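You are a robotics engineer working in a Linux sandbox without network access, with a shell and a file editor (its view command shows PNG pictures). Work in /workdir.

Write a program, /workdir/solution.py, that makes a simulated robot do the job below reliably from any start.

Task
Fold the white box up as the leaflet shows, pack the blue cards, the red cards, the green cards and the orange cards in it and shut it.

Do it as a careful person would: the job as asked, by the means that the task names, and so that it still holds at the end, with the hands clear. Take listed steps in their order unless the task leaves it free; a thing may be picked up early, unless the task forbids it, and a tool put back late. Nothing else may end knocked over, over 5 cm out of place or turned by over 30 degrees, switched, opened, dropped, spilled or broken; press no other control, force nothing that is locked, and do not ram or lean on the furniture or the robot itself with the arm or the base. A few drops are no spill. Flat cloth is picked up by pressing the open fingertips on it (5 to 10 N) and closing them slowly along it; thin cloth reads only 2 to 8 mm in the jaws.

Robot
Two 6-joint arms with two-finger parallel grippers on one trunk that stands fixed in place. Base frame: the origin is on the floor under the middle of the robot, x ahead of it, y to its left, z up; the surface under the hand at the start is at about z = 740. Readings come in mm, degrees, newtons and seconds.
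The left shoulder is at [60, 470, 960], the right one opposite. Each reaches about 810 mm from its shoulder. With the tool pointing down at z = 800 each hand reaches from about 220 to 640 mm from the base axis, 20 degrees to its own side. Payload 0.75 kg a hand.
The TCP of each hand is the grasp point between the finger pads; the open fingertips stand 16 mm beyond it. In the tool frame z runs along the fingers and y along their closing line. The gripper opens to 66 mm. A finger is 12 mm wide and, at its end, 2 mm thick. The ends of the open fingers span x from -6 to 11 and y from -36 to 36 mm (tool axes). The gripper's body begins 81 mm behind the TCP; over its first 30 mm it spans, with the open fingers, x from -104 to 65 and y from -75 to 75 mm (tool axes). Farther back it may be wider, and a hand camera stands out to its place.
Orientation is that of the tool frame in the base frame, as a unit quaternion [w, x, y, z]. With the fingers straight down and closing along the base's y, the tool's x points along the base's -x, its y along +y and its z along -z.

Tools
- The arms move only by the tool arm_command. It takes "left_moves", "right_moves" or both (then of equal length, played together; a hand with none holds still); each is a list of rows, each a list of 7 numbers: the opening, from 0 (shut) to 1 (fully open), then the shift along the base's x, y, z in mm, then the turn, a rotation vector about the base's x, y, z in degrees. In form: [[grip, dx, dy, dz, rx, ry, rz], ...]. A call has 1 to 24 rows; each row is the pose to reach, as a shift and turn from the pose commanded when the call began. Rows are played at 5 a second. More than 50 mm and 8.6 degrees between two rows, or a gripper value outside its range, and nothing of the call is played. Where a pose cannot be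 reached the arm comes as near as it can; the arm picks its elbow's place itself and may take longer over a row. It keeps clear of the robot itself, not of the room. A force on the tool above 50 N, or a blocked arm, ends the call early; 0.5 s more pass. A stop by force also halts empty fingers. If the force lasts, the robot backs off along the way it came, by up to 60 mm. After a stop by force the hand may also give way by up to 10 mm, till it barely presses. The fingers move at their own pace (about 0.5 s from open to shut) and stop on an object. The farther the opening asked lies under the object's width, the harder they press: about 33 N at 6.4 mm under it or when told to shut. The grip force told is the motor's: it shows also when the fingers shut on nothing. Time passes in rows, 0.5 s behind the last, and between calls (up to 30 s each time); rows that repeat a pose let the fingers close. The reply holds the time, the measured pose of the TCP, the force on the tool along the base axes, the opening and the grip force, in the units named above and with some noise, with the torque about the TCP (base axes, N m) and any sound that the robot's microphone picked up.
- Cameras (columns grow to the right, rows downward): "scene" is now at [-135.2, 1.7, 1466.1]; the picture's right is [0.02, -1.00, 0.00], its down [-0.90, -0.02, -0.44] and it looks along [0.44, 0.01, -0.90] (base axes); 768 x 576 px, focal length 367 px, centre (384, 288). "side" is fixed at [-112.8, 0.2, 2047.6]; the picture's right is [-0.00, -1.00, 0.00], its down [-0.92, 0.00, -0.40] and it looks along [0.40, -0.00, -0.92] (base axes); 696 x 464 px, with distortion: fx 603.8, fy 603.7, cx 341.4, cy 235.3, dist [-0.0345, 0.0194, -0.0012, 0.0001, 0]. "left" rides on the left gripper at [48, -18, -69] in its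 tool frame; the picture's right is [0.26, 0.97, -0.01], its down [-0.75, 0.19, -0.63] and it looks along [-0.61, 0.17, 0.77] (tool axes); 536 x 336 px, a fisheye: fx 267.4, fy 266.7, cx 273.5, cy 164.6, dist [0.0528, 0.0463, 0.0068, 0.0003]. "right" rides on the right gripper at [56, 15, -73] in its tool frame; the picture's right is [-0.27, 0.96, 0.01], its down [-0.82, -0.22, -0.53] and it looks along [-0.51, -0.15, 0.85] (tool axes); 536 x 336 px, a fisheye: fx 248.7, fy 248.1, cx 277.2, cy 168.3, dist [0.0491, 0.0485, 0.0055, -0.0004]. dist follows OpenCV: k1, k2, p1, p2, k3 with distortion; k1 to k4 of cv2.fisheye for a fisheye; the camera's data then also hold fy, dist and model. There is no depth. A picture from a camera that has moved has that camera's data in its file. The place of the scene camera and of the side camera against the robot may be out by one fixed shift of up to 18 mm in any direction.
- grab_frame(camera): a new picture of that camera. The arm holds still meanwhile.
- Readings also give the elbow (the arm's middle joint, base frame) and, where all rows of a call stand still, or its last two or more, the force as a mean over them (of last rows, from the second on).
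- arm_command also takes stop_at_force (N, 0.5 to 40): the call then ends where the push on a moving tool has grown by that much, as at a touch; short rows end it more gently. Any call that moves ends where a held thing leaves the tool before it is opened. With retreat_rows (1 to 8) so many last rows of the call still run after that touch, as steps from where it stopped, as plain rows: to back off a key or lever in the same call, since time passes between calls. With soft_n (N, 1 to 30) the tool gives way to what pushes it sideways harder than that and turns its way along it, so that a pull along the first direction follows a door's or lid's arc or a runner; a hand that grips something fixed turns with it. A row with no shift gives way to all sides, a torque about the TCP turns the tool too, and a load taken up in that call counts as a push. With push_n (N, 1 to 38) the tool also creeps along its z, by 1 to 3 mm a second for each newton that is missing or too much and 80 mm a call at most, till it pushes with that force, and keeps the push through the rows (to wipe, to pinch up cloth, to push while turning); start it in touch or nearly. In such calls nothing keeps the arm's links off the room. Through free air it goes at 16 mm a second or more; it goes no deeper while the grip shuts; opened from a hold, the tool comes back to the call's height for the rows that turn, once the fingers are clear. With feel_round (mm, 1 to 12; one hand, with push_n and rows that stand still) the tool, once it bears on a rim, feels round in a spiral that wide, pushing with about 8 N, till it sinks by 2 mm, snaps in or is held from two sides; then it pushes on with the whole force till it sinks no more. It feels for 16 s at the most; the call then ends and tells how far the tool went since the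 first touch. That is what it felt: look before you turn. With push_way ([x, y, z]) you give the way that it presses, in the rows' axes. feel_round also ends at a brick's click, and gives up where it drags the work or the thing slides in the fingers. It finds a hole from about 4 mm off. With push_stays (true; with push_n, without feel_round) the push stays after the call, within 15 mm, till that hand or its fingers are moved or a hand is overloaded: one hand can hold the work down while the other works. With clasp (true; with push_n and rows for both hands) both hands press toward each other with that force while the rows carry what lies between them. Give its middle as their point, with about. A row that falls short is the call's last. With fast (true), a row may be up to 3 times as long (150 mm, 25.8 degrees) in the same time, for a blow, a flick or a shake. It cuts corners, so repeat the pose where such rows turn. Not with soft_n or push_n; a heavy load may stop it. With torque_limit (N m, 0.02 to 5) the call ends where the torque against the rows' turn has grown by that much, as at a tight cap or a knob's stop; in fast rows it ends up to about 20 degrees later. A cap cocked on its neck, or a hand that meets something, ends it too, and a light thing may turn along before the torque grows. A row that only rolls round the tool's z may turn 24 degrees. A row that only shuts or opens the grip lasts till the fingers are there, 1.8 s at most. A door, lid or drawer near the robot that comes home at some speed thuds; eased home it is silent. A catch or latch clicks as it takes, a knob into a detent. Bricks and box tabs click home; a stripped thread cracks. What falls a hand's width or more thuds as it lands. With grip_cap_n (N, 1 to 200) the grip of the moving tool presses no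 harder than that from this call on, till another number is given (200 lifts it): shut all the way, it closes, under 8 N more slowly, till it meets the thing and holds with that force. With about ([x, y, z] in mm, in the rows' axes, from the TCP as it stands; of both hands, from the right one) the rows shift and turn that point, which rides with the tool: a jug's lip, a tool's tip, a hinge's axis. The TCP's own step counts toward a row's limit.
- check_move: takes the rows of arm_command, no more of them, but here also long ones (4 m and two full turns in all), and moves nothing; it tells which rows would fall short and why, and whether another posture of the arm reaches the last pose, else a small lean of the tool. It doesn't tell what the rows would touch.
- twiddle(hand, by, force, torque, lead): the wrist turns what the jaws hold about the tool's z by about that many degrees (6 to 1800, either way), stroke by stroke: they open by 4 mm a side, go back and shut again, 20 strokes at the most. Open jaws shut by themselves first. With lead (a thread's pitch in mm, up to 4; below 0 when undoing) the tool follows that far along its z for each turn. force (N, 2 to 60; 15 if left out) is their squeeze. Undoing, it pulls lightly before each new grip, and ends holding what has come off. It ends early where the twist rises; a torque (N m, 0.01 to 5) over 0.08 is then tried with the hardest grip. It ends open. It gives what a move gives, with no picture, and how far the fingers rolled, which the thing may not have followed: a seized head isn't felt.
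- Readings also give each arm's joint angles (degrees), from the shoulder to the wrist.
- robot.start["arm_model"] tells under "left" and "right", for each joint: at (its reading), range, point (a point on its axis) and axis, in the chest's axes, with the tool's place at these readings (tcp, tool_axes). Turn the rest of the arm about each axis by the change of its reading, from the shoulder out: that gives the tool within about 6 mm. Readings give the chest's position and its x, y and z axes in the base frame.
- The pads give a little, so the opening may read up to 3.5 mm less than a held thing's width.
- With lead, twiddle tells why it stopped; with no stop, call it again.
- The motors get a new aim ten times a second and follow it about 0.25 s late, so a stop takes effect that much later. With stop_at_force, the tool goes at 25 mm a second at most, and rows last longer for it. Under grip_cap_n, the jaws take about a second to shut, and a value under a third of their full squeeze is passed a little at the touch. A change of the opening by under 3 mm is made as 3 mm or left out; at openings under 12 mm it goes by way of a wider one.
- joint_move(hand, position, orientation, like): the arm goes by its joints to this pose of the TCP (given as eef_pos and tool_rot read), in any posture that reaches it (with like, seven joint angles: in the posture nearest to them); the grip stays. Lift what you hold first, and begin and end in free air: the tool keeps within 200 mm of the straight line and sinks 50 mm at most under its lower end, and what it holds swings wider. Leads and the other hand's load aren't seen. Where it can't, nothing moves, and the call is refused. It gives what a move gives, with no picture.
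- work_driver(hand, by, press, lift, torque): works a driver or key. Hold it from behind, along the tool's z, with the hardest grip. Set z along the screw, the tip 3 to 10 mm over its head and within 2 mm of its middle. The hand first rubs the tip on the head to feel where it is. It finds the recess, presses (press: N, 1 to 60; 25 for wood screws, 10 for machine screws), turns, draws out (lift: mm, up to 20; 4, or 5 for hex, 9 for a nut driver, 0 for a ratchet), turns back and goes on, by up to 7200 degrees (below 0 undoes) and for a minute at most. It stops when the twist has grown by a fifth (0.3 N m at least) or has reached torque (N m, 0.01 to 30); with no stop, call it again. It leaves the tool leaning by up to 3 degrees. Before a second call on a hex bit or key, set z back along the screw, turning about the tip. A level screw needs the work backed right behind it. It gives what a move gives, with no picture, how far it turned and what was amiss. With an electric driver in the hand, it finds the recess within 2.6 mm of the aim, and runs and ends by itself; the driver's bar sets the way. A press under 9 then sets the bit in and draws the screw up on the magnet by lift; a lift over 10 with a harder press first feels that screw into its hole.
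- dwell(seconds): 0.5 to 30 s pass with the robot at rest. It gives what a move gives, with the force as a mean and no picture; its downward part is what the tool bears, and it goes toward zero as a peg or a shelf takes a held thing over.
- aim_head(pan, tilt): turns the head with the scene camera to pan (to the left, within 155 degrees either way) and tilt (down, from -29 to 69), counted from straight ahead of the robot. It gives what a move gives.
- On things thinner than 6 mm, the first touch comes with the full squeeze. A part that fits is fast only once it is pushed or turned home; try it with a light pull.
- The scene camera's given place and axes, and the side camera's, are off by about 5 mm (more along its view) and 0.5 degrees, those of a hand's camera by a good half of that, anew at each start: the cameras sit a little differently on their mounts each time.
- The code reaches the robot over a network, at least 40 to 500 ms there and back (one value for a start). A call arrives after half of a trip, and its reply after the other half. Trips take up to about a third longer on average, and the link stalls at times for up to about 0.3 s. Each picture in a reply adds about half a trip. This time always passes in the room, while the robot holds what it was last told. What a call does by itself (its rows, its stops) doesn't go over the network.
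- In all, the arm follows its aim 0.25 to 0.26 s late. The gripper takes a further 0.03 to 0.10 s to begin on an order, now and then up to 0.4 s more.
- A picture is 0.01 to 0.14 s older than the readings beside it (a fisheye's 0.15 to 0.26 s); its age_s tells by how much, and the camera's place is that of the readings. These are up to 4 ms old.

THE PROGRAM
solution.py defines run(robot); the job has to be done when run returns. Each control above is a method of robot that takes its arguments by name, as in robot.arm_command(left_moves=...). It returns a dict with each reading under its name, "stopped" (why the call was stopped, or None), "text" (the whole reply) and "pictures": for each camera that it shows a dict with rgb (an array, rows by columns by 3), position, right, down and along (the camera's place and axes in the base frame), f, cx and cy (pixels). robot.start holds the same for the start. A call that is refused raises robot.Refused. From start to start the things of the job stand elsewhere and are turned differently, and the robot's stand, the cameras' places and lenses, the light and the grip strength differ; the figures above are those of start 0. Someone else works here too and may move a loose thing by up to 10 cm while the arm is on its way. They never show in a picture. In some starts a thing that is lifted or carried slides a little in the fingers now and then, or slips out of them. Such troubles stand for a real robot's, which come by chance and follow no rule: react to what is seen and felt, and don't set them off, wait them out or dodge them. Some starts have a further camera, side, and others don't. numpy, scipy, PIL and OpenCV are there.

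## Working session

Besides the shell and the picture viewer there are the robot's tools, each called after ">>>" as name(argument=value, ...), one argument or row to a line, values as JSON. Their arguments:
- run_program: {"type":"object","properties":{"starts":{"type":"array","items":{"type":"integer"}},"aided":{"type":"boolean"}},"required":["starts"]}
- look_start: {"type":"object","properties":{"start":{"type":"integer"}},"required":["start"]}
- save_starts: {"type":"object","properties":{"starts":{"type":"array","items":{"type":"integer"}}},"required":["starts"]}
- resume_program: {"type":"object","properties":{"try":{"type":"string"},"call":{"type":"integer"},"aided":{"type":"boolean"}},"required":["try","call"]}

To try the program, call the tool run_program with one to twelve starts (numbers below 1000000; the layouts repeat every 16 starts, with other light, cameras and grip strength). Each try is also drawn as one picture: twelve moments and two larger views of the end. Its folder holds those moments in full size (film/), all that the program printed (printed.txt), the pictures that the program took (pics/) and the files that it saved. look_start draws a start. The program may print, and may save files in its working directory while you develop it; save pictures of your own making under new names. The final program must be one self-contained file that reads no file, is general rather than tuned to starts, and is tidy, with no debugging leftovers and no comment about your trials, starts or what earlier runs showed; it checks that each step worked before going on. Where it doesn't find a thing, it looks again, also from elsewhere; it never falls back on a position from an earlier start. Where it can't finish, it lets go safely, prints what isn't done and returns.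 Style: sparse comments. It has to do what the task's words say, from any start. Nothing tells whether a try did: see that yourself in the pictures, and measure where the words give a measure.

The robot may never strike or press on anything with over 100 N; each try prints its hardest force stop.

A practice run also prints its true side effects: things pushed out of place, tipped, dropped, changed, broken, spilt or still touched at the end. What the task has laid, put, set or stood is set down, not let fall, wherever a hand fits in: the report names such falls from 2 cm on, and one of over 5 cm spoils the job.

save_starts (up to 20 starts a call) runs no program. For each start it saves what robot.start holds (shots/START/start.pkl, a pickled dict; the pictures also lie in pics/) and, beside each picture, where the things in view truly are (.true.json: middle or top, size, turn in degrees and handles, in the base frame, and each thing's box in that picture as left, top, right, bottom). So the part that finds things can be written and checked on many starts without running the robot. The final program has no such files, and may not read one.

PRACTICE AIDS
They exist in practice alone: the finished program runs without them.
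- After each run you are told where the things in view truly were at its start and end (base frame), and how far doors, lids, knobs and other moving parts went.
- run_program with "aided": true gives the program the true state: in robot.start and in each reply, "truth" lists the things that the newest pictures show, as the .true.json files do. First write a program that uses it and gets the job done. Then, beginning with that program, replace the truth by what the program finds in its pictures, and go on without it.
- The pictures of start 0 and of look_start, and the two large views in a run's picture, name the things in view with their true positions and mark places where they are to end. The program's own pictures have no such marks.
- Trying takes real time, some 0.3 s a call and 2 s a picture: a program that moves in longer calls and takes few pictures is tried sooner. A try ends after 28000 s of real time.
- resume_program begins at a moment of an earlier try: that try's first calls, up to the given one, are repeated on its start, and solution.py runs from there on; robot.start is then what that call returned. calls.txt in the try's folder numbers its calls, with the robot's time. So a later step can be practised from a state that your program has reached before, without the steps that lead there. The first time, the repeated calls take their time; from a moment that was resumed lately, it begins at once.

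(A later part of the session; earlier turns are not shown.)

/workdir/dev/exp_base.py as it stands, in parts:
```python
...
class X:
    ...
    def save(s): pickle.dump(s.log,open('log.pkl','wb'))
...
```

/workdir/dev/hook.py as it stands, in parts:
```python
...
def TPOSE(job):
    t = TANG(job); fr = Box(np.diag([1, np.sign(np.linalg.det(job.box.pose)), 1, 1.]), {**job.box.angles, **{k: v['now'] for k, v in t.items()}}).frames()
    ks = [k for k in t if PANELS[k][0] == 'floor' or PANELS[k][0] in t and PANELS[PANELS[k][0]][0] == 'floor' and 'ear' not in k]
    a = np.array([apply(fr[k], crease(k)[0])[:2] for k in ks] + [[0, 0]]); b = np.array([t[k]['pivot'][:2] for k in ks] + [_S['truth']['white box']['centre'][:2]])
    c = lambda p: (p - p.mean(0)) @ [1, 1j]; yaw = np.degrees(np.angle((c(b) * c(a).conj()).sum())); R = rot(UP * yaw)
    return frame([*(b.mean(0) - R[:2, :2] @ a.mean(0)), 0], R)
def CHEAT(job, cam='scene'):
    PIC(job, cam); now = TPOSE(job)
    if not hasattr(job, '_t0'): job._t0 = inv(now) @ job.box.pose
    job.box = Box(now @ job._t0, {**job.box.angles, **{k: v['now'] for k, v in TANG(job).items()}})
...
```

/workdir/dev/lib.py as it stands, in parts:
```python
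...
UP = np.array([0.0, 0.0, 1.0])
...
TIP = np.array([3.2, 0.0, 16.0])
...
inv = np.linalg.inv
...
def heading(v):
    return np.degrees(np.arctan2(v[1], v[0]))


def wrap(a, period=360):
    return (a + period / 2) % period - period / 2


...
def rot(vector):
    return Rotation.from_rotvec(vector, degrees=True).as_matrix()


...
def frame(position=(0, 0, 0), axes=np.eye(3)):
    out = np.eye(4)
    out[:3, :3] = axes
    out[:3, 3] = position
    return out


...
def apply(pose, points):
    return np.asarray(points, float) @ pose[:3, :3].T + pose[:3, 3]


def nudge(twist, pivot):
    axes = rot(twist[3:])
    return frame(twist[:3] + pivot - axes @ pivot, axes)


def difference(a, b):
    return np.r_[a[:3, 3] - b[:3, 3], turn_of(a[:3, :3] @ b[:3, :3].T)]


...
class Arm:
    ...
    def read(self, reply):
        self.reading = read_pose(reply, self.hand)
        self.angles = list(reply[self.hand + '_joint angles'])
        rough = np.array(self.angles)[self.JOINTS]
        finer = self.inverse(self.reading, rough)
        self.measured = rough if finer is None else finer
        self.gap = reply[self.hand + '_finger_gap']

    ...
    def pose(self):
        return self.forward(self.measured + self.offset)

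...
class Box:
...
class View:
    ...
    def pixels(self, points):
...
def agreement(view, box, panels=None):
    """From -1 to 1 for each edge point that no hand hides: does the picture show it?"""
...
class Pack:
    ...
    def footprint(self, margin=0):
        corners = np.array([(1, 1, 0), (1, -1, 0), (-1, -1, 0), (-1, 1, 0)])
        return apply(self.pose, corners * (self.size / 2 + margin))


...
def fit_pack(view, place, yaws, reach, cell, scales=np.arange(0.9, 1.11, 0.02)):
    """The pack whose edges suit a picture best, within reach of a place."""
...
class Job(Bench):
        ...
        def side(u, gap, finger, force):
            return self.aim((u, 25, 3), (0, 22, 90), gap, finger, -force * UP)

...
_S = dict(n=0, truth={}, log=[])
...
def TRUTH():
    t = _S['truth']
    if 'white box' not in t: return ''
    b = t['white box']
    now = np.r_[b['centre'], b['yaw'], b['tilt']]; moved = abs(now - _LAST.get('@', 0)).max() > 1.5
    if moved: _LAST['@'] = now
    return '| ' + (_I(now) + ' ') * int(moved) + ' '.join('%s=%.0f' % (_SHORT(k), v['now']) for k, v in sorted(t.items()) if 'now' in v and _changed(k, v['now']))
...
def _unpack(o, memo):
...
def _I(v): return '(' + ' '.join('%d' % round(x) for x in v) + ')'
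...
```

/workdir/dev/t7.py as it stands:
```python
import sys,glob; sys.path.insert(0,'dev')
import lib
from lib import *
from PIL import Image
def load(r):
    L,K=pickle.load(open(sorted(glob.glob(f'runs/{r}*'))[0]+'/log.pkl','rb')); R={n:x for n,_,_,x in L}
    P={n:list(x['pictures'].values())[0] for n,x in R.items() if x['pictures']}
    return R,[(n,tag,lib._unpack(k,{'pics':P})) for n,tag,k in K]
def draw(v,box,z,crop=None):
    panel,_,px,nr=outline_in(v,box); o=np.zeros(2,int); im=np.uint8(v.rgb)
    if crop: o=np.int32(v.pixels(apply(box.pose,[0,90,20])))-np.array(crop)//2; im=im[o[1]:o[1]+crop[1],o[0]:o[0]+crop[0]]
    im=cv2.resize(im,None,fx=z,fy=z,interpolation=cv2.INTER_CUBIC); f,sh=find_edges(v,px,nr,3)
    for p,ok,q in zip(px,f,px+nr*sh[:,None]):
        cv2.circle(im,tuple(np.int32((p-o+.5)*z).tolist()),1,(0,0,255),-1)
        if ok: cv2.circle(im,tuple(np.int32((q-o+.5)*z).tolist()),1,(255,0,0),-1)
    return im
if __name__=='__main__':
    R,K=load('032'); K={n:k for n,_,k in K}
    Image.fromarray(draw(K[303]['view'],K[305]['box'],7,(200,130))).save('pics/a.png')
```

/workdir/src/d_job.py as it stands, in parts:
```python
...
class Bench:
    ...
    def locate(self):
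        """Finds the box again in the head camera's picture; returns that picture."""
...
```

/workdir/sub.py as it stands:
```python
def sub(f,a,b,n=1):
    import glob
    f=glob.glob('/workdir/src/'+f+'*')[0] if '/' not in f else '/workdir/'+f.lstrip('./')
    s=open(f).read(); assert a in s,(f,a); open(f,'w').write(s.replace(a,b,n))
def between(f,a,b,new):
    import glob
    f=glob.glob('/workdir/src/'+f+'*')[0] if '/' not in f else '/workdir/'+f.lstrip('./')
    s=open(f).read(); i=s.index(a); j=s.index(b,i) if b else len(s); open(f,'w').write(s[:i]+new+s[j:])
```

```bash
cd /workdir && W=190 R=041_start1 ./lg | grep -vE "adjust|sights|packs|grasp|inspect|down|shut|set " | awk '/## runs/{p=1} p' | grep -E "##|^(19[7-9]|[2-4][0-9][0-9]) " | head -120; ls runs/041_start4 runs/041_start4/film | head -40
```

```text
## runs/041_start1 00:42
197 look [93, 87, 83] err 0.0 0.1 y-0.6 | Rbe=91 Rside=61
197 == CKPT farbackear t=392 | 
202 in (-1 -182 0) d(-1 2 0) F(-7 -19 10) g66.0 | 
208 pried 5 4 (2 -172 37) d(2 1 -1) F(1 -14 0) g66.0 | front=7 inner=14 top=15
209 off (-2 -192 0) d(-2 -1 1) F(-5 -3 9) g66.0 | front=0 inner=-0 top=0
211 grip (0 -131 31) d(0 -1 1) F(6 4 -2) g0.0 | (417 -73 746 -1 0) 
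218 look [92, 80, 84] err 0.2 0.1 y-0.6 | 
218 TROUBLE raising the front wall it did not stay up | 
225 in (-1 -183 1) d(-1 1 1) F(-3 -19 8) g66.0 | 
231 pried 5 4 (2 -171 38) d(2 1 -2) F(1 -13 -1) g66.0 | front=7 inner=14 top=17
232 off (-2 -193 0) d(-2 -3 0) F(-4 -5 10) g64.7 | front=0 inner=0 top=3
234 grip (0 -128 33) d(0 3 3) F(6 8 0) g2.0 | (421 -69 746 0 0) front=11 inner=22 top=54
235 carried (-3 -68 72) d(-3 -6 -5) F(-9 -13 -1) g2.0 | front=92 inner=0 Lfe=96 Rfe=96 top=12
243 look [76, 69, 59] err 0.3 0.1 y-0.7 | (419 -70 746 0 0) front=44 inner=8 Lfe=92 Rfe=92 top=26
243 == CKPT raising t=492 | 
255 look [77, 75, 57] err -0.2 -4.9 y-4.3 | (420 -111 746 1 0) 
260 side (-111 24 6) d(-5 -1 1) F(-3 5 21) g1.8 | (415 -114 746 1 0) Lbe=84 Lside=89
261 located err -1.1 -0.1 y-0.4 ns-21 nbe+7| 
263 corner (54 -56 74) d(7 -6 7) F(11 1 4) g66.0 | front=90 inner=12 Rfe=95 Rside=80 top=39
264 level (57 -54 73) d(9 -6 17) F(-5 -9 19) g65.3 | (416 -111 746 2 0) 
266 rolled (63 -57 56) d(23 -3 27) F(-1 -2 23) g35.2 | (421 -107 746 3 0) Lfe=104 Rfe=120 top=66
272 search -43.7 53.7
274 look [71, 63, 57] err 1.9 2.0 y0.2 fs-18| (418 -92 746 7 0) front=52 inner=8 Lfe=92 Lside=69 Rfe=92 Rside=81 top=37
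274 TROUBLE locking the inner wall it sprang open | 
286 look [88, 70, 75] err 0.6 -2.6 y-2.8 fs-17| (419 -112 746 1 0) 
291 side (-113 24 6) d(-7 -1 1) F(-2 1 22) g1.8 | (413 -115 746 1 0) Lside=90 Rside=63
292 located err -0.9 -0.1 y-0.2 ns-21| 
294 corner (51 -53 70) d(4 -3 3) F(11 3 0) g66.0 | front=89 inner=11 Rside=86 top=50
295 level (49 -48 58) d(2 -1 2) F(-6 -4 7) g66.0 | inner=15 Rfe=94 Rside=87 top=69
297 rolled (43 -58 30) d(3 -3 1) F(-5 0 6) g33.7 | (412 -119 746 -2 0) inner=38 Lfe=90 Rfe=91 Rside=91 top=98
300   !! stopped in row 3 (right hand): the held thing left the tool; the commanded pose is now the []
306   !!  ['heard: click, click']
306 flat (23 -79 7) d(3 -1 1) F(4 2 -1) g8.4 | (413 -117 746 0 0) inner=100 Rside=89 top=81
310 push 15 (21 -80 23) d(1 -1 2) F(-7 -5 20) g8.4 | 
311 push 24 (22 -79 23) d(2 -1 2) F(-6 -4 28) g8.4 | 
312 push 30 (22 -79 23) d(2 -1 2) F(-1 -2 31) g8.4 | 
313 push 35 (22 -79 23) d(2 -1 2) F(-4 -4 34) g8.4 | 
314 push 39 (21 -79 22) d(1 -1 1) F(-4 -3 37) g8.4 | inner=98 top=82
323 look [61, 83, 83] err 0.0 1.0 y-0.7 top-12 inner-18| (428 -113 746 1 0) inner=96
323 TROUBLE locking the inner wall it sprang open | 
336 look [54, 77, 74] err 0.5 1.1 y-0.9 top-20 inner-21| (420 -111 746 1 0) 
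341 side (-112 23 6) d(-6 -2 1) F(-4 4 23) g1.8 | (415 -116 746 0 0) 
342 located err -0.4 0.3 y-0.4 top-20 inner-21| 
344 corner (47 -49 65) d(-1 2 -2) F(13 4 -3) g64.9 | 
345 level (47 -48 51) d(-1 0 -5) F(0 -1 2) g64.5 | 
347 rolled (40 -67 20) d(0 -13 -8) F(-6 -4 1) g35.4 | 
353 flat (21 -77 6) d(1 1 0) F(2 1 0) g8.4 | 
357 push 15 (20 -78 23) d(0 0 2) F(-3 -1 21) g8.4 | top=84
358 push 24 (20 -78 23) d(0 1 2) F(-4 -3 26) g8.4 | 
359 push 30 (20 -78 23) d(0 1 2) F(-3 -1 31) g8.4 | 
360 push 35 (20 -78 22) d(0 1 1) F(-2 -1 34) g8.4 | 
361 push 39 (20 -78 22) d(0 1 1) F(-4 -2 35) g8.4 | 
370 look [63, 81, 84] err -0.7 0.8 y-0.9 top-16 inner-16| (435 -113 746 1 0) inner=94
370 TROUBLE locking the inner wall it sprang open | 
372 Traceback (most recent call last):  line 1634, in run main(job, RESUME and RESUME[0])  line 1677, in main job.insist(*s, tries=TRIES)  line 1247, in insist raise Unfinished(what) <run_pa
## runs/041_start11 00:42
204 pinch (-106 49 34) d(-3 3 0) F(-10 15 8) g8.0 | Lbe=172 Lfe=87 Lside=81
211 look [96, 81, 92] err 0.4 -0.2 y-0.0 | Lbe=91 Lside=67
211 == CKPT nearbackear t=394 | 
220 pinch (109 -53 36) d(6 -7 3) F(8 1 0) g7.6 | Rbe=-2 Rfe=172 Rside=78
227 look [93, 80, 83] err 0.6 -0.0 y0.1 | Rfe=91 Rside=66
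227 == CKPT farfrontear t=430 | 
236 pinch (114 55 43) d(11 9 9) F(-10 12 6) g8.8 | Rbe=172 Rside=72
243 look [94, 81, 79] err 0.6 -0.0 y0.1 | Rbe=92 Rside=65
243 == CKPT farbackear t=469 | 
248 in (-1 -184 0) d(-1 0 0) F(-8 -22 8) g66.0 | 
254 pried 5 4 (-1 -166 40) d(-1 7 2) F(0 -12 2) g66.0 | inner=16 top=35
255 off (-1 -191 0) d(-1 0 0) F(-2 -2 10) g65.6 | inner=2 top=13
257 grip (5 -130 31) d(5 0 2) F(7 6 0) g2.0 | front=11 inner=10 top=67
258 carried (4 -71 73) d(4 -8 -3) F(-8 -14 -2) g2.0 | (417 -65 753 -3 1) front=93 inner=-3 Lfe=97 Rfe=98 top=14
266 look [89, 74, 57] err 0.7 -0.7 y-0.1 | (416 -65 751 -4 0) front=44 inner=4 Lfe=92 Rfe=91 top=32
266 == CKPT raising t=518 | 
278 look [91, 72, 58] err 0.2 -4.5 y-2.9 | (419 -96 751 -3 0) Lfe=90
288 look [95, 70, 60] err 0.5 -5.5 y-3.4 | (418 -104 751 -3 0) 
293 side (-111 26 6) d(-5 1 1) F(-3 5 25) g2.0 | (415 -104 751 -3 0) front=43 Lbe=82 Lside=90
294 located err -0.6 0.2 y0.2 ns-22 nbe+8| 
296 corner (51 -52 69) d(4 -2 2) F(12 4 1) g66.0 | front=90 inner=7 Rfe=94 Rside=85 top=53
297 level (50 -49 60) d(3 -2 4) F(-2 -4 8) g66.0 | inner=10 Rside=87 top=69
299 rolled (45 -56 32) d(5 -1 3) F(-3 1 6) g34.4 | front=88 inner=44 Rfe=90 Rside=90 top=92
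301   !! stopped in row 3 (right hand): the held thing left the tool; the commanded pose is now the []
309 flat (22 -79 6) d(2 -1 0) F(3 2 1) g8.4 | (417 -106 752 -3 0) front=90 inner=110 Rside=88 top=71
313 push 15 (22 -80 25) d(2 -2 4) F(-6 -6 21) g8.4 | 
314 push 24 (22 -80 24) d(2 -1 3) F(-5 -5 27) g8.4 | inner=103 top=78
315   !!  ['heard: click, click']
315 push 30 (22 -80 24) d(2 -2 3) F(-2 -3 30) g8.4 | inner=101 top=80
324 look [59, 72, 77] err -0.1 0.5 y-0.2 top-8 inner-22| (419 -108 751 -3 0) 
324 TROUBLE locking the inner wall it sprang open | 
331 side (-109 25 6) d(-3 0 1) F(-3 4 26) g2.0 | (417 -108 751 -3 0) 
332 located err -0.4 0.5 y0.1 top-8 inner-22| 
334 corner (48 -49 65) d(1 2 -2) F(13 6 -2) g65.6 | 
335 level (48 -49 53) d(1 -2 -3) F(-5 -3 3) g65.6 | 
337 rolled (42 -69 20) d(2 -14 -9) F(-5 -4 1) g33.6 | 
343 flat (20 -78 7) d(0 0 1) F(-2 0 0) g8.4 | 
347 push 15 (21 -78 25) d(1 1 4) F(-1 -1 21) g8.4 | 
348 push 24 (22 -78 25) d(2 1 4) F(-3 -3 27) g8.4 | 
349 push 30 (22 -78 24) d(2 0 3) F(-5 -4 31) g8.4 | 
350 push 35 (22 -78 22) d(2 0 1) F(0 0 31) g8.4 | 
351 push 39 (22 -78 20) d(2 0 -1) F(0 0 31) g8.4 | 
360 look [59, 73, 78] err -0.1 0.3 y-0.2 top-10 inner-21| (420 -110 751 -3 0) inner=99
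360 TROUBLE locking the inner wall it sprang open | 
367 side (-111 26 5) d(-5 1 1) F(-5 6 26) g2.0 | (415 -111 751 -3 0) 
368 located err -0.9 0.4 y0.2 top-10 inner-21| 
370 corner (47 -50 66) d(0 1 -1) F(4 0 -4) g66.0 | 
371 level (48 -50 54) d(1 -2 -2) F(-5 -4 3) g66.0 | Rside=90
373 rolled (41 -68 20) d(1 -13 -8) F(-6 -4 1) g34.4 | 
379 flat (22 -79 6) d(2 -1 0) F(2 2 0) g8.4 | 
383 push 15 (22 -79 25) d(2 -1 4) F(-5 -4 22) g8.4 | 
384 push 24 (22 -79 25) d(2 -1 4) F(-5 -3 28) g8.4 | 
385 push 30 (22 -79 24) d(2 -1 3) F(-5 -5 30) g8.4 | 
386 push 35 (22 -80 22) d(2 -1 1) F(-2 -3 30) g8.4 | top=81
387 push 39 (22 -80 19) d(2 -2 -2) F(-2 -1 32) g8.4 | 
396 look [59, 73, 74] err 0.0 0.4 y-0.1 top-8 inner-19 nbe-7| (421 -113 751 -3 0) 
396 TROUBLE locking the inner wall it sprang open | 
398 Traceback (most recent call last):  line 1634, in run main(job, RESUME and RESUME[0])  line 1677, in main job.insist(*s, tries=TRIES)  line 1247, in insist raise Unfinished(what) <run_pa
## runs/041_start16 00:42
202 look [71, 63, 58] err 1.2 -0.2 y0.2 | front=46 inner=1 Lfe=92 Rfe=92 top=42
202 == CKPT raising t=423 | 
214 look [89, 69, 43] err 0.8 0.2 y0.4 | (416 -119 742 -1 0) 
219 side (-111 24 5) d(-5 -1 1) F(-1 -2 21) g1.8 | (413 -122 742 -1 0) Lbe=84 Lside=90
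runs/041_start4:
calls.txt
ck_farside.pkl
ck_finding.pkl
ck_laying.pkl
ck_nearside.pkl
film
film.png
log.pkl
log.txt
pics
printed.txt
solution.py

runs/041_start4/film:
00_0s.png
01_34s.png
02_59s.png
03_92s.png
04_122s.png
05_154s.png
06_219s.png
07_268s.png
08_304s.png
09_339s.png
10_366s.png
11_398s.png
```

```bash
cd /workdir && sed -n 130,150p runs/041_start4/calls.txt | cut -c1-150; python3 - <<'E'
import sys; sys.path.insert(0,'dev')
from t7 import *
L,K=pickle.load(open('runs/041_start4/log.pkl','rb'))
n,st=pickle.load(open('runs/041_start4/ck_nearside.pkl','rb')); job=lib._unpack(st,{'spy':None})
Bi=inv(job.box.pose)
print(job.box.pose, job.lid_arm.hand)
for n,name,kw,r in L:
    if 131<n<146 and 'left_eef_pos' in r:
        s=''
        for a in (job.front_arm,job.lid_arm):
            a.read(r); s+=' %s tip%s g%.0f F%s'%(a.hand[0],lib._I(apply(Bi@a.pose,TIP)),a.gap,lib._I(Bi[:3,:3]@r[a.hand+'_ft_force']))
        print(n,name,list(kw),s)
E
```

```text
130 231.5 s grab_frame
131 231.6 s grab_frame
132 238.2 s arm_command
133 240.2 s arm_command
134 240.3 s grab_frame
135 242.8 s arm_command
136 246.1 s arm_command
137 248.3 s arm_command
138 249.7 s arm_command
139 251.3 s arm_command
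140 253.3 s arm_command
141 255.9 s arm_command
142 258.9 s arm_command
143 264.8 s arm_command
144 267.9 s arm_command
145 268.0 s grab_frame
146 268.4 s grab_frame
147 268.6 s grab_frame
148 271.3 s arm_command
149 272.3 s arm_command
150 275.8 s arm_command
[[  1.    0.    0.  418.9]
 [  0.   -1.   -0.   71.6]
 [ -0.   -0.    1.  739.1]
 [  0.    0.    0.    1. ]] right
132 arm_command ['right_moves']  l tip(-4 -202 152) g64 F(-1 1 -3) r tip(-72 108 114) g14 F(-5 6 0)
133 arm_command ['right_moves']  l tip(-4 -202 152) g64 F(0 1 -5) r tip(-89 50 79) g0 F(1 -1 2)
135 arm_command ['right_moves']  l tip(-4 -202 152) g64 F(-1 1 -4) r tip(-89 49 6) g0 F(1 -2 21)
136 arm_command ['left_moves']  l tip(-147 -113 31) g5 F(0 1 1) r tip(-89 49 6) g0 F(1 -1 21)
137 arm_command ['left_moves']  l tip(-108 -114 33) g20 F(-7 -6 8) r tip(-84 52 6) g0 F(1 1 24)
138 arm_command ['left_moves']  l tip(-116 -86 33) g60 F(-5 -3 2) r tip(-82 54 6) g0 F(2 2 26)
139 arm_command ['left_moves']  l tip(-109 -64 33) g39 F(-8 -16 10) r tip(-81 56 6) g0 F(2 3 28)
140 arm_command ['left_moves']  l tip(-108 -46 33) g3 F(-4 -4 2) r tip(-81 55 6) g0 F(2 1 25)
141 arm_command ['left_moves']  l tip(-123 -98 35) g61 F(4 5 -2) r tip(-80 55 6) g0 F(3 1 24)
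142 arm_command ['left_moves']  l tip(-1 -202 151) g64 F(-6 -3 0) r tip(-80 55 6) g0 F(3 1 23)
143 arm_command ['right_moves']  l tip(-1 -202 151) g64 F(-6 -4 -1) r tip(-38 220 131) g41 F(6 -6 -1)
144 arm_command ['right_moves']  l tip(-1 -202 151) g64 F(-6 -3 0) r tip(1 330 152) g64 F(6 -5 -1)
```

View /workdir/runs/041_start4/film.png

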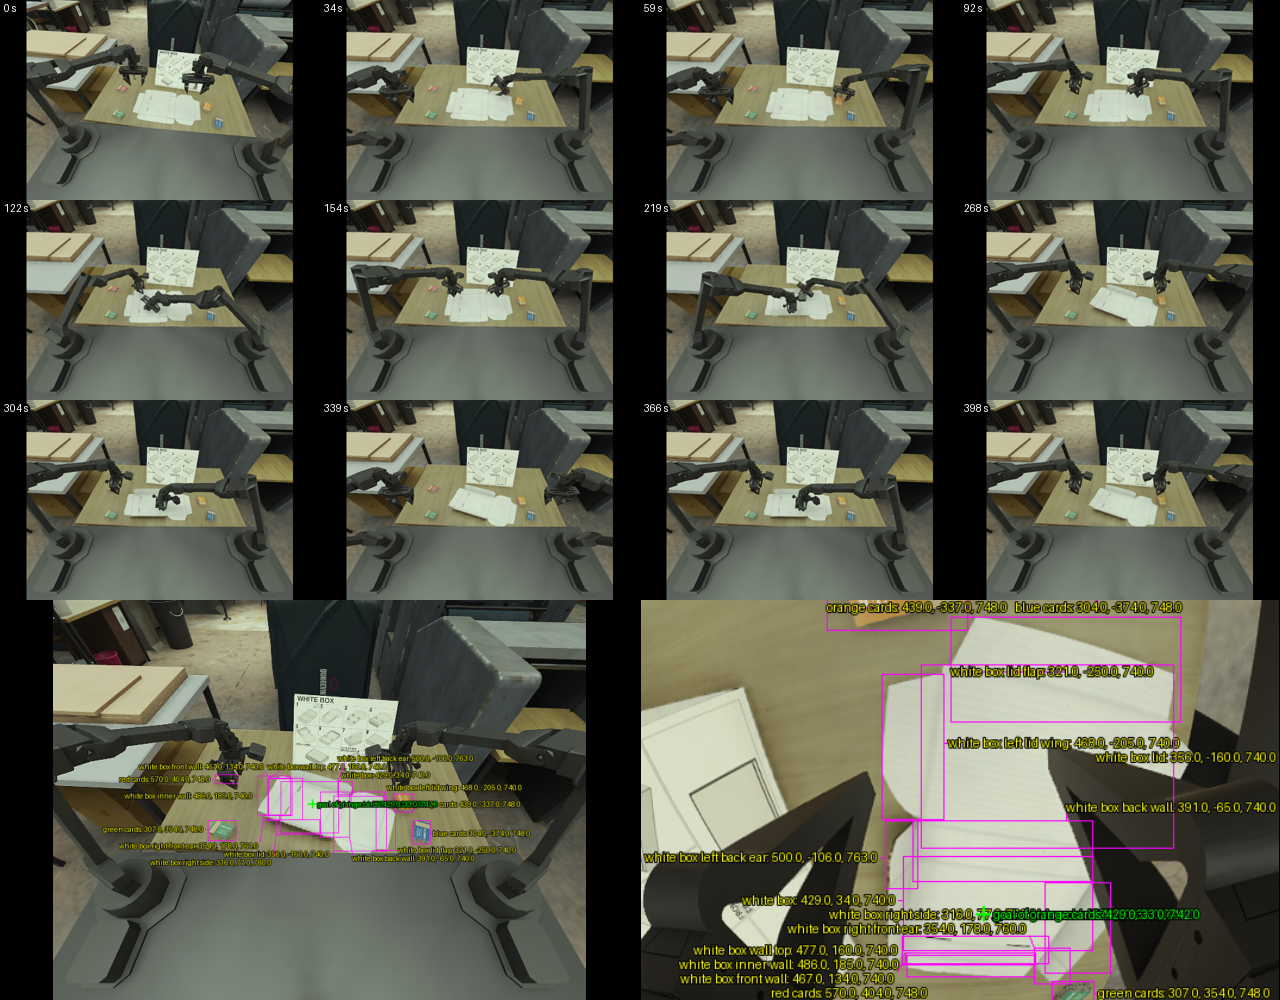

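```bash
cd /workdir && cat > tr <<'E'
#!/usr/bin/env python3
# ./tr RUN_start ckpt a b : both tips in that checkpoint's box frame for calls a..b
import sys; sys.path.insert(0,'/workdir/dev')
from t7 import *
d=sorted(glob.glob(f'runs/{sys.argv[1]}'))[0]
L,K=pickle.load(open(d+'/log.pkl','rb'))
n,st=pickle.load(open(d+f'/ck_{sys.argv[2]}.pkl','rb')); job=lib._unpack(st,{'spy':None})
Bi=inv(job.box.pose)
for n,name,kw,r in L:
    if int(sys.argv[3])<=n<=int(sys.argv[4]) and name!='grab_frame':
        s=''
        for a in (job.front_arm,job.lid_arm):
            a.read(r); s+=' %s%s g%.0f F%s'%(a.hand[0].upper() if a.hand+'_moves' in kw else a.hand[0],lib._I(apply(Bi@a.pose,TIP)),a.gap,lib._I(Bi[:3,:3]@r[a.hand+'_ft_force']))
        lib._S['truth'].update({x['name']:x for x in r.get('truth',[])})
        print(n,s,lib.TRUTH())
E
chmod +x tr; W=150 R=041_start11 ./lg "look|TROUB|CKPT|pried|folded" | head -24; ./tr 041_start11 finding 60 90; python3 - <<'E'
import pickle
for s in (1,4,11,16):
    L,K=pickle.load(open(f'/workdir/runs/041_start{s}/log.pkl','rb'))
    t=[x for x in L[2][3]['truth'] if x['name'] in('white box','white box right side')]
    print(t if s==1 else '')
E
```

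```text
## runs/041_start11 00:42
34 == CKPT finding t=54 | 
48 TROUBLE laying the box ready the green cards are out of reach | 
93 look [90, 91, 95] err -1.1 -1.7 y-1.0 | (434 -39 751 -7 0) 
105 look [91, 89, 96] err -3.3 -5.1 y-0.3 | (425 -51 751 -5 0) 
117 look [93, 89, 95] err -3.0 -4.9 y-1.2 | (420 -58 751 -4 0) 
127 look [90, 86, 96] err -4.0 -6.0 y-1.1 | (418 -62 751 -3 0) 
127 TROUBLE laying the box ready the box did not slide | 
141 look [89, 88, 96] err -3.2 -4.7 y-2.1 | (416 -65 751 -3 0) 
141 == CKPT laying t=238 | 
150 pried 3 4 (147 -58 29) d(-3 -3 1) F(24 3 4) g66.0 | Rside=33
152 folded (80 -55 32) d(0 0 4) F(9 3 2) g24.4 | Rside=134
159 look [97, 86, 96] err 0.9 -0.5 y0.1 | Rside=68
159 == CKPT farside t=277 | 
170 pried 5 4 (-148 47 24) d(1 -3 -5) F(-16 -1 0) g66.0 | Lside=32
172 folded (-78 51 31) d(1 1 3) F(-7 -7 7) g24.0 | Lbe=-3 Lfe=-3 Lside=136
179 look [72, 85, 96] err 0.4 -0.2 y0.1 | Lbe=-1 Lfe=-1 Lside=71
179 == CKPT nearside t=320 | 
195 look [86, 86, 96] err -0.0 -0.2 y-0.0 | Lbe=1 Lfe=92 Lside=67
195 == CKPT nearfrontear t=357 | 
211 look [96, 81, 92] err 0.4 -0.2 y-0.0 | Lbe=91 Lside=67
211 == CKPT nearbackear t=394 | 
227 look [93, 80, 83] err 0.6 -0.0 y0.1 | Rfe=91 Rside=66
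227 == CKPT farfrontear t=430 | 
60  r(-135 -403 212) g66 F(-1 1 -1) L(-173 336 5) g54 F(0 0 5) | (444 -25 751 -9 0) 
61  r(-135 -403 212) g66 F(0 1 -1) L(-172 336 36) g54 F(-2 0 -5) | 
62  r(-135 -403 212) g66 F(-1 1 -1) L(-170 361 38) g54 F(5 -1 -4) | 
63  r(-135 -403 212) g66 F(0 0 -1) L(-173 361 34) g54 F(0 -1 1) | 
64  r(-135 -403 212) g66 F(-1 1 -1) L(-170 363 38) g54 F(4 -2 -4) | 
65  r(-135 -403 212) g66 F(-2 0 -1) L(-171 363 35) g54 F(2 0 2) | 
66  r(-135 -403 212) g66 F(0 1 0) L(-173 364 5) g54 F(0 0 8) | 
67  r(-135 -403 212) g66 F(-1 1 -1) L(-173 363 3) g62 F(0 0 1) | 
68  r(-135 -403 212) g66 F(-1 1 -2) L(-172 363 87) g62 F(-1 1 -4) | 
69  R(-135 -403 212) g66 F(-1 1 -1) L(-268 387 214) g66 F(-1 -1 -3) | 
70  R(59 -267 58) g66 F(-2 -1 2) l(-268 387 215) g66 F(-1 -1 -4) | 
72  R(60 -264 26) g66 F(-4 -3 2) l(-268 387 215) g66 F(0 -1 -3) | 
73  R(63 -260 27) g66 F(-5 -4 2) l(-268 387 215) g66 F(-1 -2 -4) | 
74  R(62 -261 25) g66 F(4 2 0) l(-268 387 215) g66 F(-1 -2 -3) | 
75  R(61 -260 5) g66 F(1 0 3) l(-268 387 215) g66 F(0 -1 -4) | 
76  R(61 -261 5) g54 F(-1 -1 2) l(-268 387 215) g66 F(-1 -1 -4) | 
77  R(63 -260 34) g54 F(0 -1 -4) l(-268 387 215) g66 F(-1 -1 -4) | 
78  R(59 -286 34) g54 F(6 5 -4) l(-268 387 215) g66 F(-1 0 -4) | 
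79  R(58 -289 34) g54 F(0 1 -2) l(-268 387 215) g66 F(0 -1 -4) | 
80  R(59 -288 5) g54 F(-2 -1 8) l(-268 387 215) g66 F(-1 -1 -3) | 
81  R(58 -289 1) g62 F(2 2 0) l(-268 387 215) g66 F(-1 -1 -4) | 
82  R(59 -289 85) g62 F(-1 1 -4) l(-268 387 215) g66 F(-1 -1 -4) | 
83  R(-135 -401 212) g64 F(3 2 1) L(-268 387 215) g66 F(0 -1 -4) | 
84  R(-18 -99 74) g0 F(2 0 2) L(-18 200 74) g0 F(2 -1 2) | 
86  R(-30 -155 2) g0 F(0 3 0) L(-72 146 4) g0 F(5 1 2) | (434 -39 751 -7 0) 
87  R(-29 -158 2) g0 F(0 1 -5) L(-75 140 4) g0 F(7 -4 -3) | 
88  R(-26 -156 111) g0 F(0 0 -4) L(-76 139 111) g0 F(-1 1 -4) | 
89  R(10 -251 153) g66 F(5 5 -1) l(-76 139 113) g0 F(1 -2 -4) | 
90  r(10 -251 153) g66 F(5 4 0) L(-78 270 152) g66 F(6 -4 -1) | 
[{'name': 'white box', 'centre': [463.0, -113.0, 746.0], 'size': [213.0, 163.0, 3.0], 'yaw': 6.0, 'tilt': 0, 'foot_top_z': [745.0, 748.0]}]
```

```bash
cd /workdir
cat > dev/t20.py <<'E'
import sys,time; sys.path.insert(0,'dev')
from t7 import *
for s in (1,4,11,16):
    R,K=load(f'041_start{s}/../041_start{s}' if 0 else f'041_start{s}')
    d0=None; out=[]
    for i,(n,tag,k) in enumerate(K):
        if tag=='cal': t=k['truth']['white box']; d0=k['box'].pose[:2,3]-t['centre'][:2]
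        if tag in('look','confirm'):
            t=k['truth']['white box']; b=k['box']; e=np.r_[b.pose[:2,3]-t['centre'][:2]-d0, wrap(heading(b.pose[:,0])-t['yaw'],180)]
            if abs(e).max()>2.2: out.append((n,tag,lib._I(e)))
    print(s,len(K),out)
E
python3 dev/t20.py
```

```text
1 57 []
4 39 []
11 63 []
16 48 []
```

```bash
cd /workdir && python3 - <<'E'
from sub import *
between('dev/hook.py','def TPOSE','def CHEAT',"""def TPOSE(job):
    t = _S['truth']['white box']
    return frame([*t['centre'][:2], 0], rot(UP * wrap(t['yaw'], 180)))
""")
E
./build all; nproc; cat > dev/t21.py <<'E'
import sys,time; sys.path.insert(0,'dev')
from t7 import *
lib.DBG=lambda *a:None
from multiprocessing import Pool
def f(s):
    rng=np.random.default_rng(s); R,K=load(f'041_start{s}'); out=[]; N=0; A=[]
    for n,tag,k in K:
        if tag in('look','confirm'):
          for rep in range(2):
            v=k['views'][0] if tag=='look' else k['view']; b=k['box']; p0=v.pose.copy()
            d=rng.normal(size=3)*[1,1,.3]*rng.choice([6,12,25]); J=object.__new__(Job); J.box=Box(nudge(np.r_[d[:2],0,0,0,d[2]],b.pose[:3,3])@b.pose,b.angles)
            class Rg: view=lambda s,c:v
            J.rig=Rg(); J.locate(); e=difference(J.box.pose,b.pose)[[0,1,5]]; N+=1; a=agreement(v,J.box).mean(); v.pose=p0; A.append(agreement(v,b).mean())
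            if abs(e).max()>2: out.append((n,tag[0],lib._I(d),lib._I(e),int(100*a),int(100*A[-1])))
    return s,N,np.sort(A)[:8:2].round(2).tolist(),out
for r in Pool(4).map(f,(1,4,11,16)): print(r)
E
time python3 dev/t21.py
```

```text
2
(1, 68, [0.42, 0.53, 0.54, 0.54], [])
(4, 40, [0.71, 0.81, 0.84, 0.84], [(191, 'l', '(27 26 0)', '(7 4 -1)', 50, 98)])
(11, 68, [0.51, 0.54, 0.66, 0.69], [])
(16, 56, [0.34, 0.52, 0.53, 0.54], [])
real	0m23.221s
user	0m42.377s
sys	0m2.643s
```

```bash
cd /workdir && cat > dev/t22.py <<'E'
import sys,time; sys.path.insert(0,'dev')
from t7 import *
ims=[]
for s in (1,4,11,16):
    R,K=load(f'041_start{s}')
    for n,tag,k in K:
        if tag=='cal': t=k['truth']['white box']; d0=k['box'].pose[:2,3]-t['centre'][:2]
        if tag=='inspect':
            v,p=k['view'],k['pack']; t=k['truth'][k['colour']+' cards']
            q=fit_pack(v,p.place,heading(p.pose[:,0])+np.arange(-90,90,5),24,2,(.93,1,1.07))
            im=np.uint8(v.rgb).copy()
            for P,c in((p,(0,255,0)),(q,(255,0,255))): cv2.polylines(im,[np.int32(v.pixels(P.footprint()+UP*18))],1,c,1)
            im=im[::-1,::-1][:260,88:448].copy(); cv2.putText(im,f'{s}:{n}',(3,15),0,.5,(255,255,0)); ims.append(cv2.resize(im,None,fx=.8,fy=.8,interpolation=cv2.INTER_AREA))
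print(len(ims)); ims+=[ims[0]*0]*(-len(ims)%5)
Image.fromarray(np.vstack([np.hstack(ims[i:i+5]) for i in range(0,len(ims),5)])).save('pics/a.png')
E
python3 dev/t22.py
```

```text
17
```

View /workdir/pics/a.png

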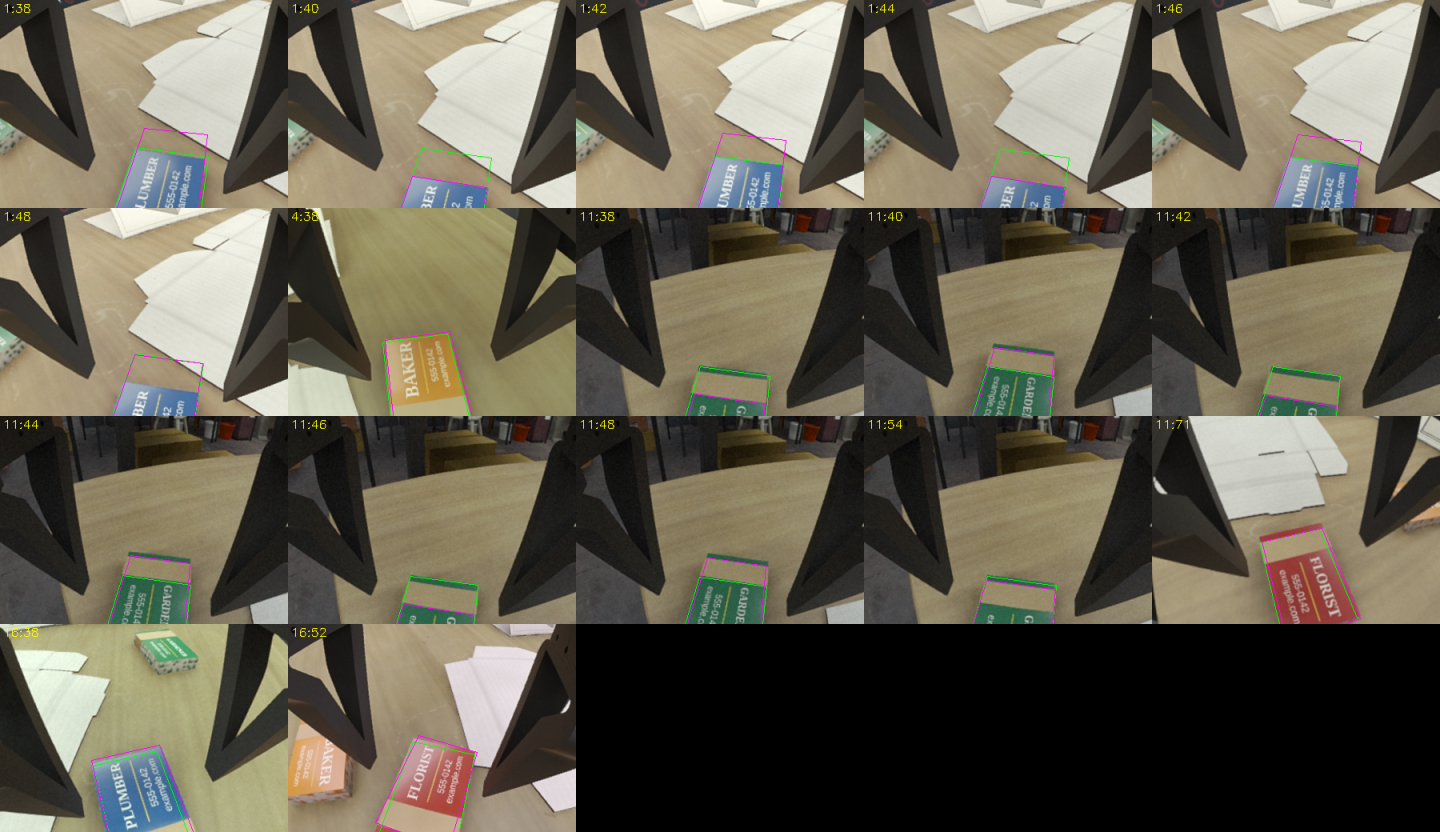

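```bash
cd /workdir && for r in 028 031 032 037; do R=$r W=170 ./lg "top=|inner="; done; python3 - <<'E'
import pickle
L,K=pickle.load(open('/workdir/runs/041_start1/log.pkl','rb'))
r=[x for x in L if x[1]=='grab_frame'][0][3]; print(list(r)[:30], repr(r['text'][:300]))
L,K=pickle.load(open('/workdir/runs/037_start0/log.pkl','rb'))
T={}
for x in L: T.update({t['name']:t for t in x[3].get('truth',[])})
print([(k[10:],v['now']) for k,v in T.items() if 'now' in v]); print(T['white box wall top']); print([k for k in T if 'now' not in T[k]])
E
W=150 R=041_start1 ./lg "pried|pinch| in " | head -16
```

```text
## runs/028_start0 00:47
217 up r aim [ 24. -78.  30.] got [ 26.3 -77.8  22.7] F [ 0.  0. -4.] g 14.4 0N | T [414, -85, 742] y-4 t0 front=90 inner=109 Lbe=84 Lfe=90 Lside=90 Rbe=92 Rside=88 top=7
220 16 r aim [ 24. -78.  26.] got [ 26.5 -78.2  22.9] F [-8. -5. 23.] g 8.4 23N | T [414, -86, 742] y-4 t0 top=71
221 22 r aim [ 24. -78.  23.] got [ 26.9 -78.2  21.7] F [-4. -3. 30.] g 8.4 23N | T [414, -86, 742] y-4 t0 inner=101 top=79
228 == CKPT front t=346 | T [423, -101, 742] y-3 t0 front=90 inner=100 Lbe=84 Lfe=90 Lside=90 Rbe=92 Rside=89 top=79
## runs/031_start0 00:47
282 in l aim [ -0.  325.5  -0.2] got [  1.3 322.1   2.4] F [-7. 25.  9.] g 66.0 7N | T [401, -174, 742] y-1 t0 inner=100 Lbe=84 Lwing=89 Lside=89 flap=4 Rbe=92 Rwing=89 R
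295 == CKPT flap t=468 | T [401, -173, 742] y-1 t0 Lbe=84 Lwing=89 Lside=89 flap=89 Rbe=92 Rwing=89 Rside=89 top=79
301 10 l aim [ -0.  279.4  56.5] got [ -5.6 281.7  47.2] F [ 0.  2. -4.] g 1.8 32N | T [399, -172, 749] y-1 t5 front=89 inner=84 flap=87 Rfe=90 top=95
## runs/032_start0 00:47
298 tray r aim [-30.  -78.2  23.3] got [-30.7 -79.1  22. ] F [2. 0. 4.] g 8.4 33N | T [401, -174, 742] y-1 t0 front=90 inner=101 Lbe=84 Lside=89 Rbe=92 Rfe=90 Rside=89 to
381 == CKPT packed t=605 | T [401, -26, 742] y-1 t0 front=90 inner=100 Lbe=84 Lwing=89 Lside=89 flap=89 Rwing=89 top=79
395 == CKPT lidfree t=630 | T [401, -26, 742] y-1 t0 back=17 front=90 inner=100 Lbe=87 Lfe=90 Lside=89 flap=80 Rbe=92 Rside=89 top=79
## runs/037_start0 00:47
403 == CKPT ajar t=663 | T [401, -27, 742] y-1 t0 back=90 front=90 inner=100 Lwing=89 lid=64 flap=63 Rbe=92 Rwing=89 Rside=89 top=79
416 == CKPT shut t=685 | T [400, -27, 742] y-1 t0 back=88 front=90 inner=100 Lwing=89 Lside=90 lid=94 flap=86 Rwing=89 Rside=90 top=79
['stopped', 'text', 'taken', 'truth', 'pictures'] 'taken'
[('wall top', 78.7), ('lid', 94.2), ('front wall', 89.5), ('inner wall', 100.3), ('lid flap', 85.6), ('right lid wing', 89.1), ('left lid wing', 88.8), ('back wall', 87.8), ('right side', 89.7), ('right back ear', 92.0), ('left front ear', 89.6), ('left side', 89.6)]
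{'name': 'white box wall top', 'centre': [399.0, -105.0, 792.0], 'moves': 'turns', 'axis': [-1.0, 0.02, 0.0], 'pivot': [399.0, -109.0, 791.0], 'now': 78.7, 'shut_open': [90.0, 0.0]}
['white box', 'blue cards', 'white box inside', 'red cards', 'green cards', 'orange cards']
## runs/041_start1 00:47
78 in (154 -57 3) d(-2 -2 1) F(28 4 1) g66.0 | 
85 pried 6 9 (144 -62 29) d(-6 -7 1) F(24 0 2) g66.0 | (413 -72 746 -1 0) Rside=32
109 in (-153 44 -2) d(4 -6 -4) F(-21 -6 4) g66.0 | 
114 pried 4 4 (-145 47 25) d(5 -3 -3) F(-15 -2 -1) g66.0 | (422 -69 746 1 0) Lside=34
132 pinch (-98 -51 34) d(6 -5 2) F(-5 -9 6) g7.3 | (427 -62 746 4 0) Lbe=-9 Lfe=172 Lside=84
158 pinch (-104 49 34) d(-1 3 1) F(-7 13 7) g7.5 | (419 -76 746 0 0) Lbe=172 Lfe=88 Lside=82
174 pinch (109 -53 37) d(6 -8 4) F(9 1 0) g8.8 | (415 -73 746 -2 0) Rbe=-2 Rfe=172 Rside=71
190 pinch (114 52 45) d(11 6 11) F(-10 10 6) g8.8 | (415 -75 746 -1 0) Rbe=172 Rside=71
202 in (-1 -182 0) d(-1 2 0) F(-7 -19 10) g66.0 | 
208 pried 5 4 (2 -172 37) d(2 1 -1) F(1 -14 0) g66.0 | front=7 inner=14 top=15
225 in (-1 -183 1) d(-1 1 1) F(-3 -19 8) g66.0 | 
231 pried 5 4 (2 -171 38) d(2 1 -2) F(1 -13 -1) g66.0 | front=7 inner=14 top=17
300   !! stopped in row 3 (right hand): the held thing left the tool; the commanded pose is now the []
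372 Traceback (most recent call last):  line 1634, in run main(job, RESUME and RESUME[0])  line 1677, in main job.insist(*s, tries=TRIES)  line 1247, 
## runs/041_start11 00:47
```

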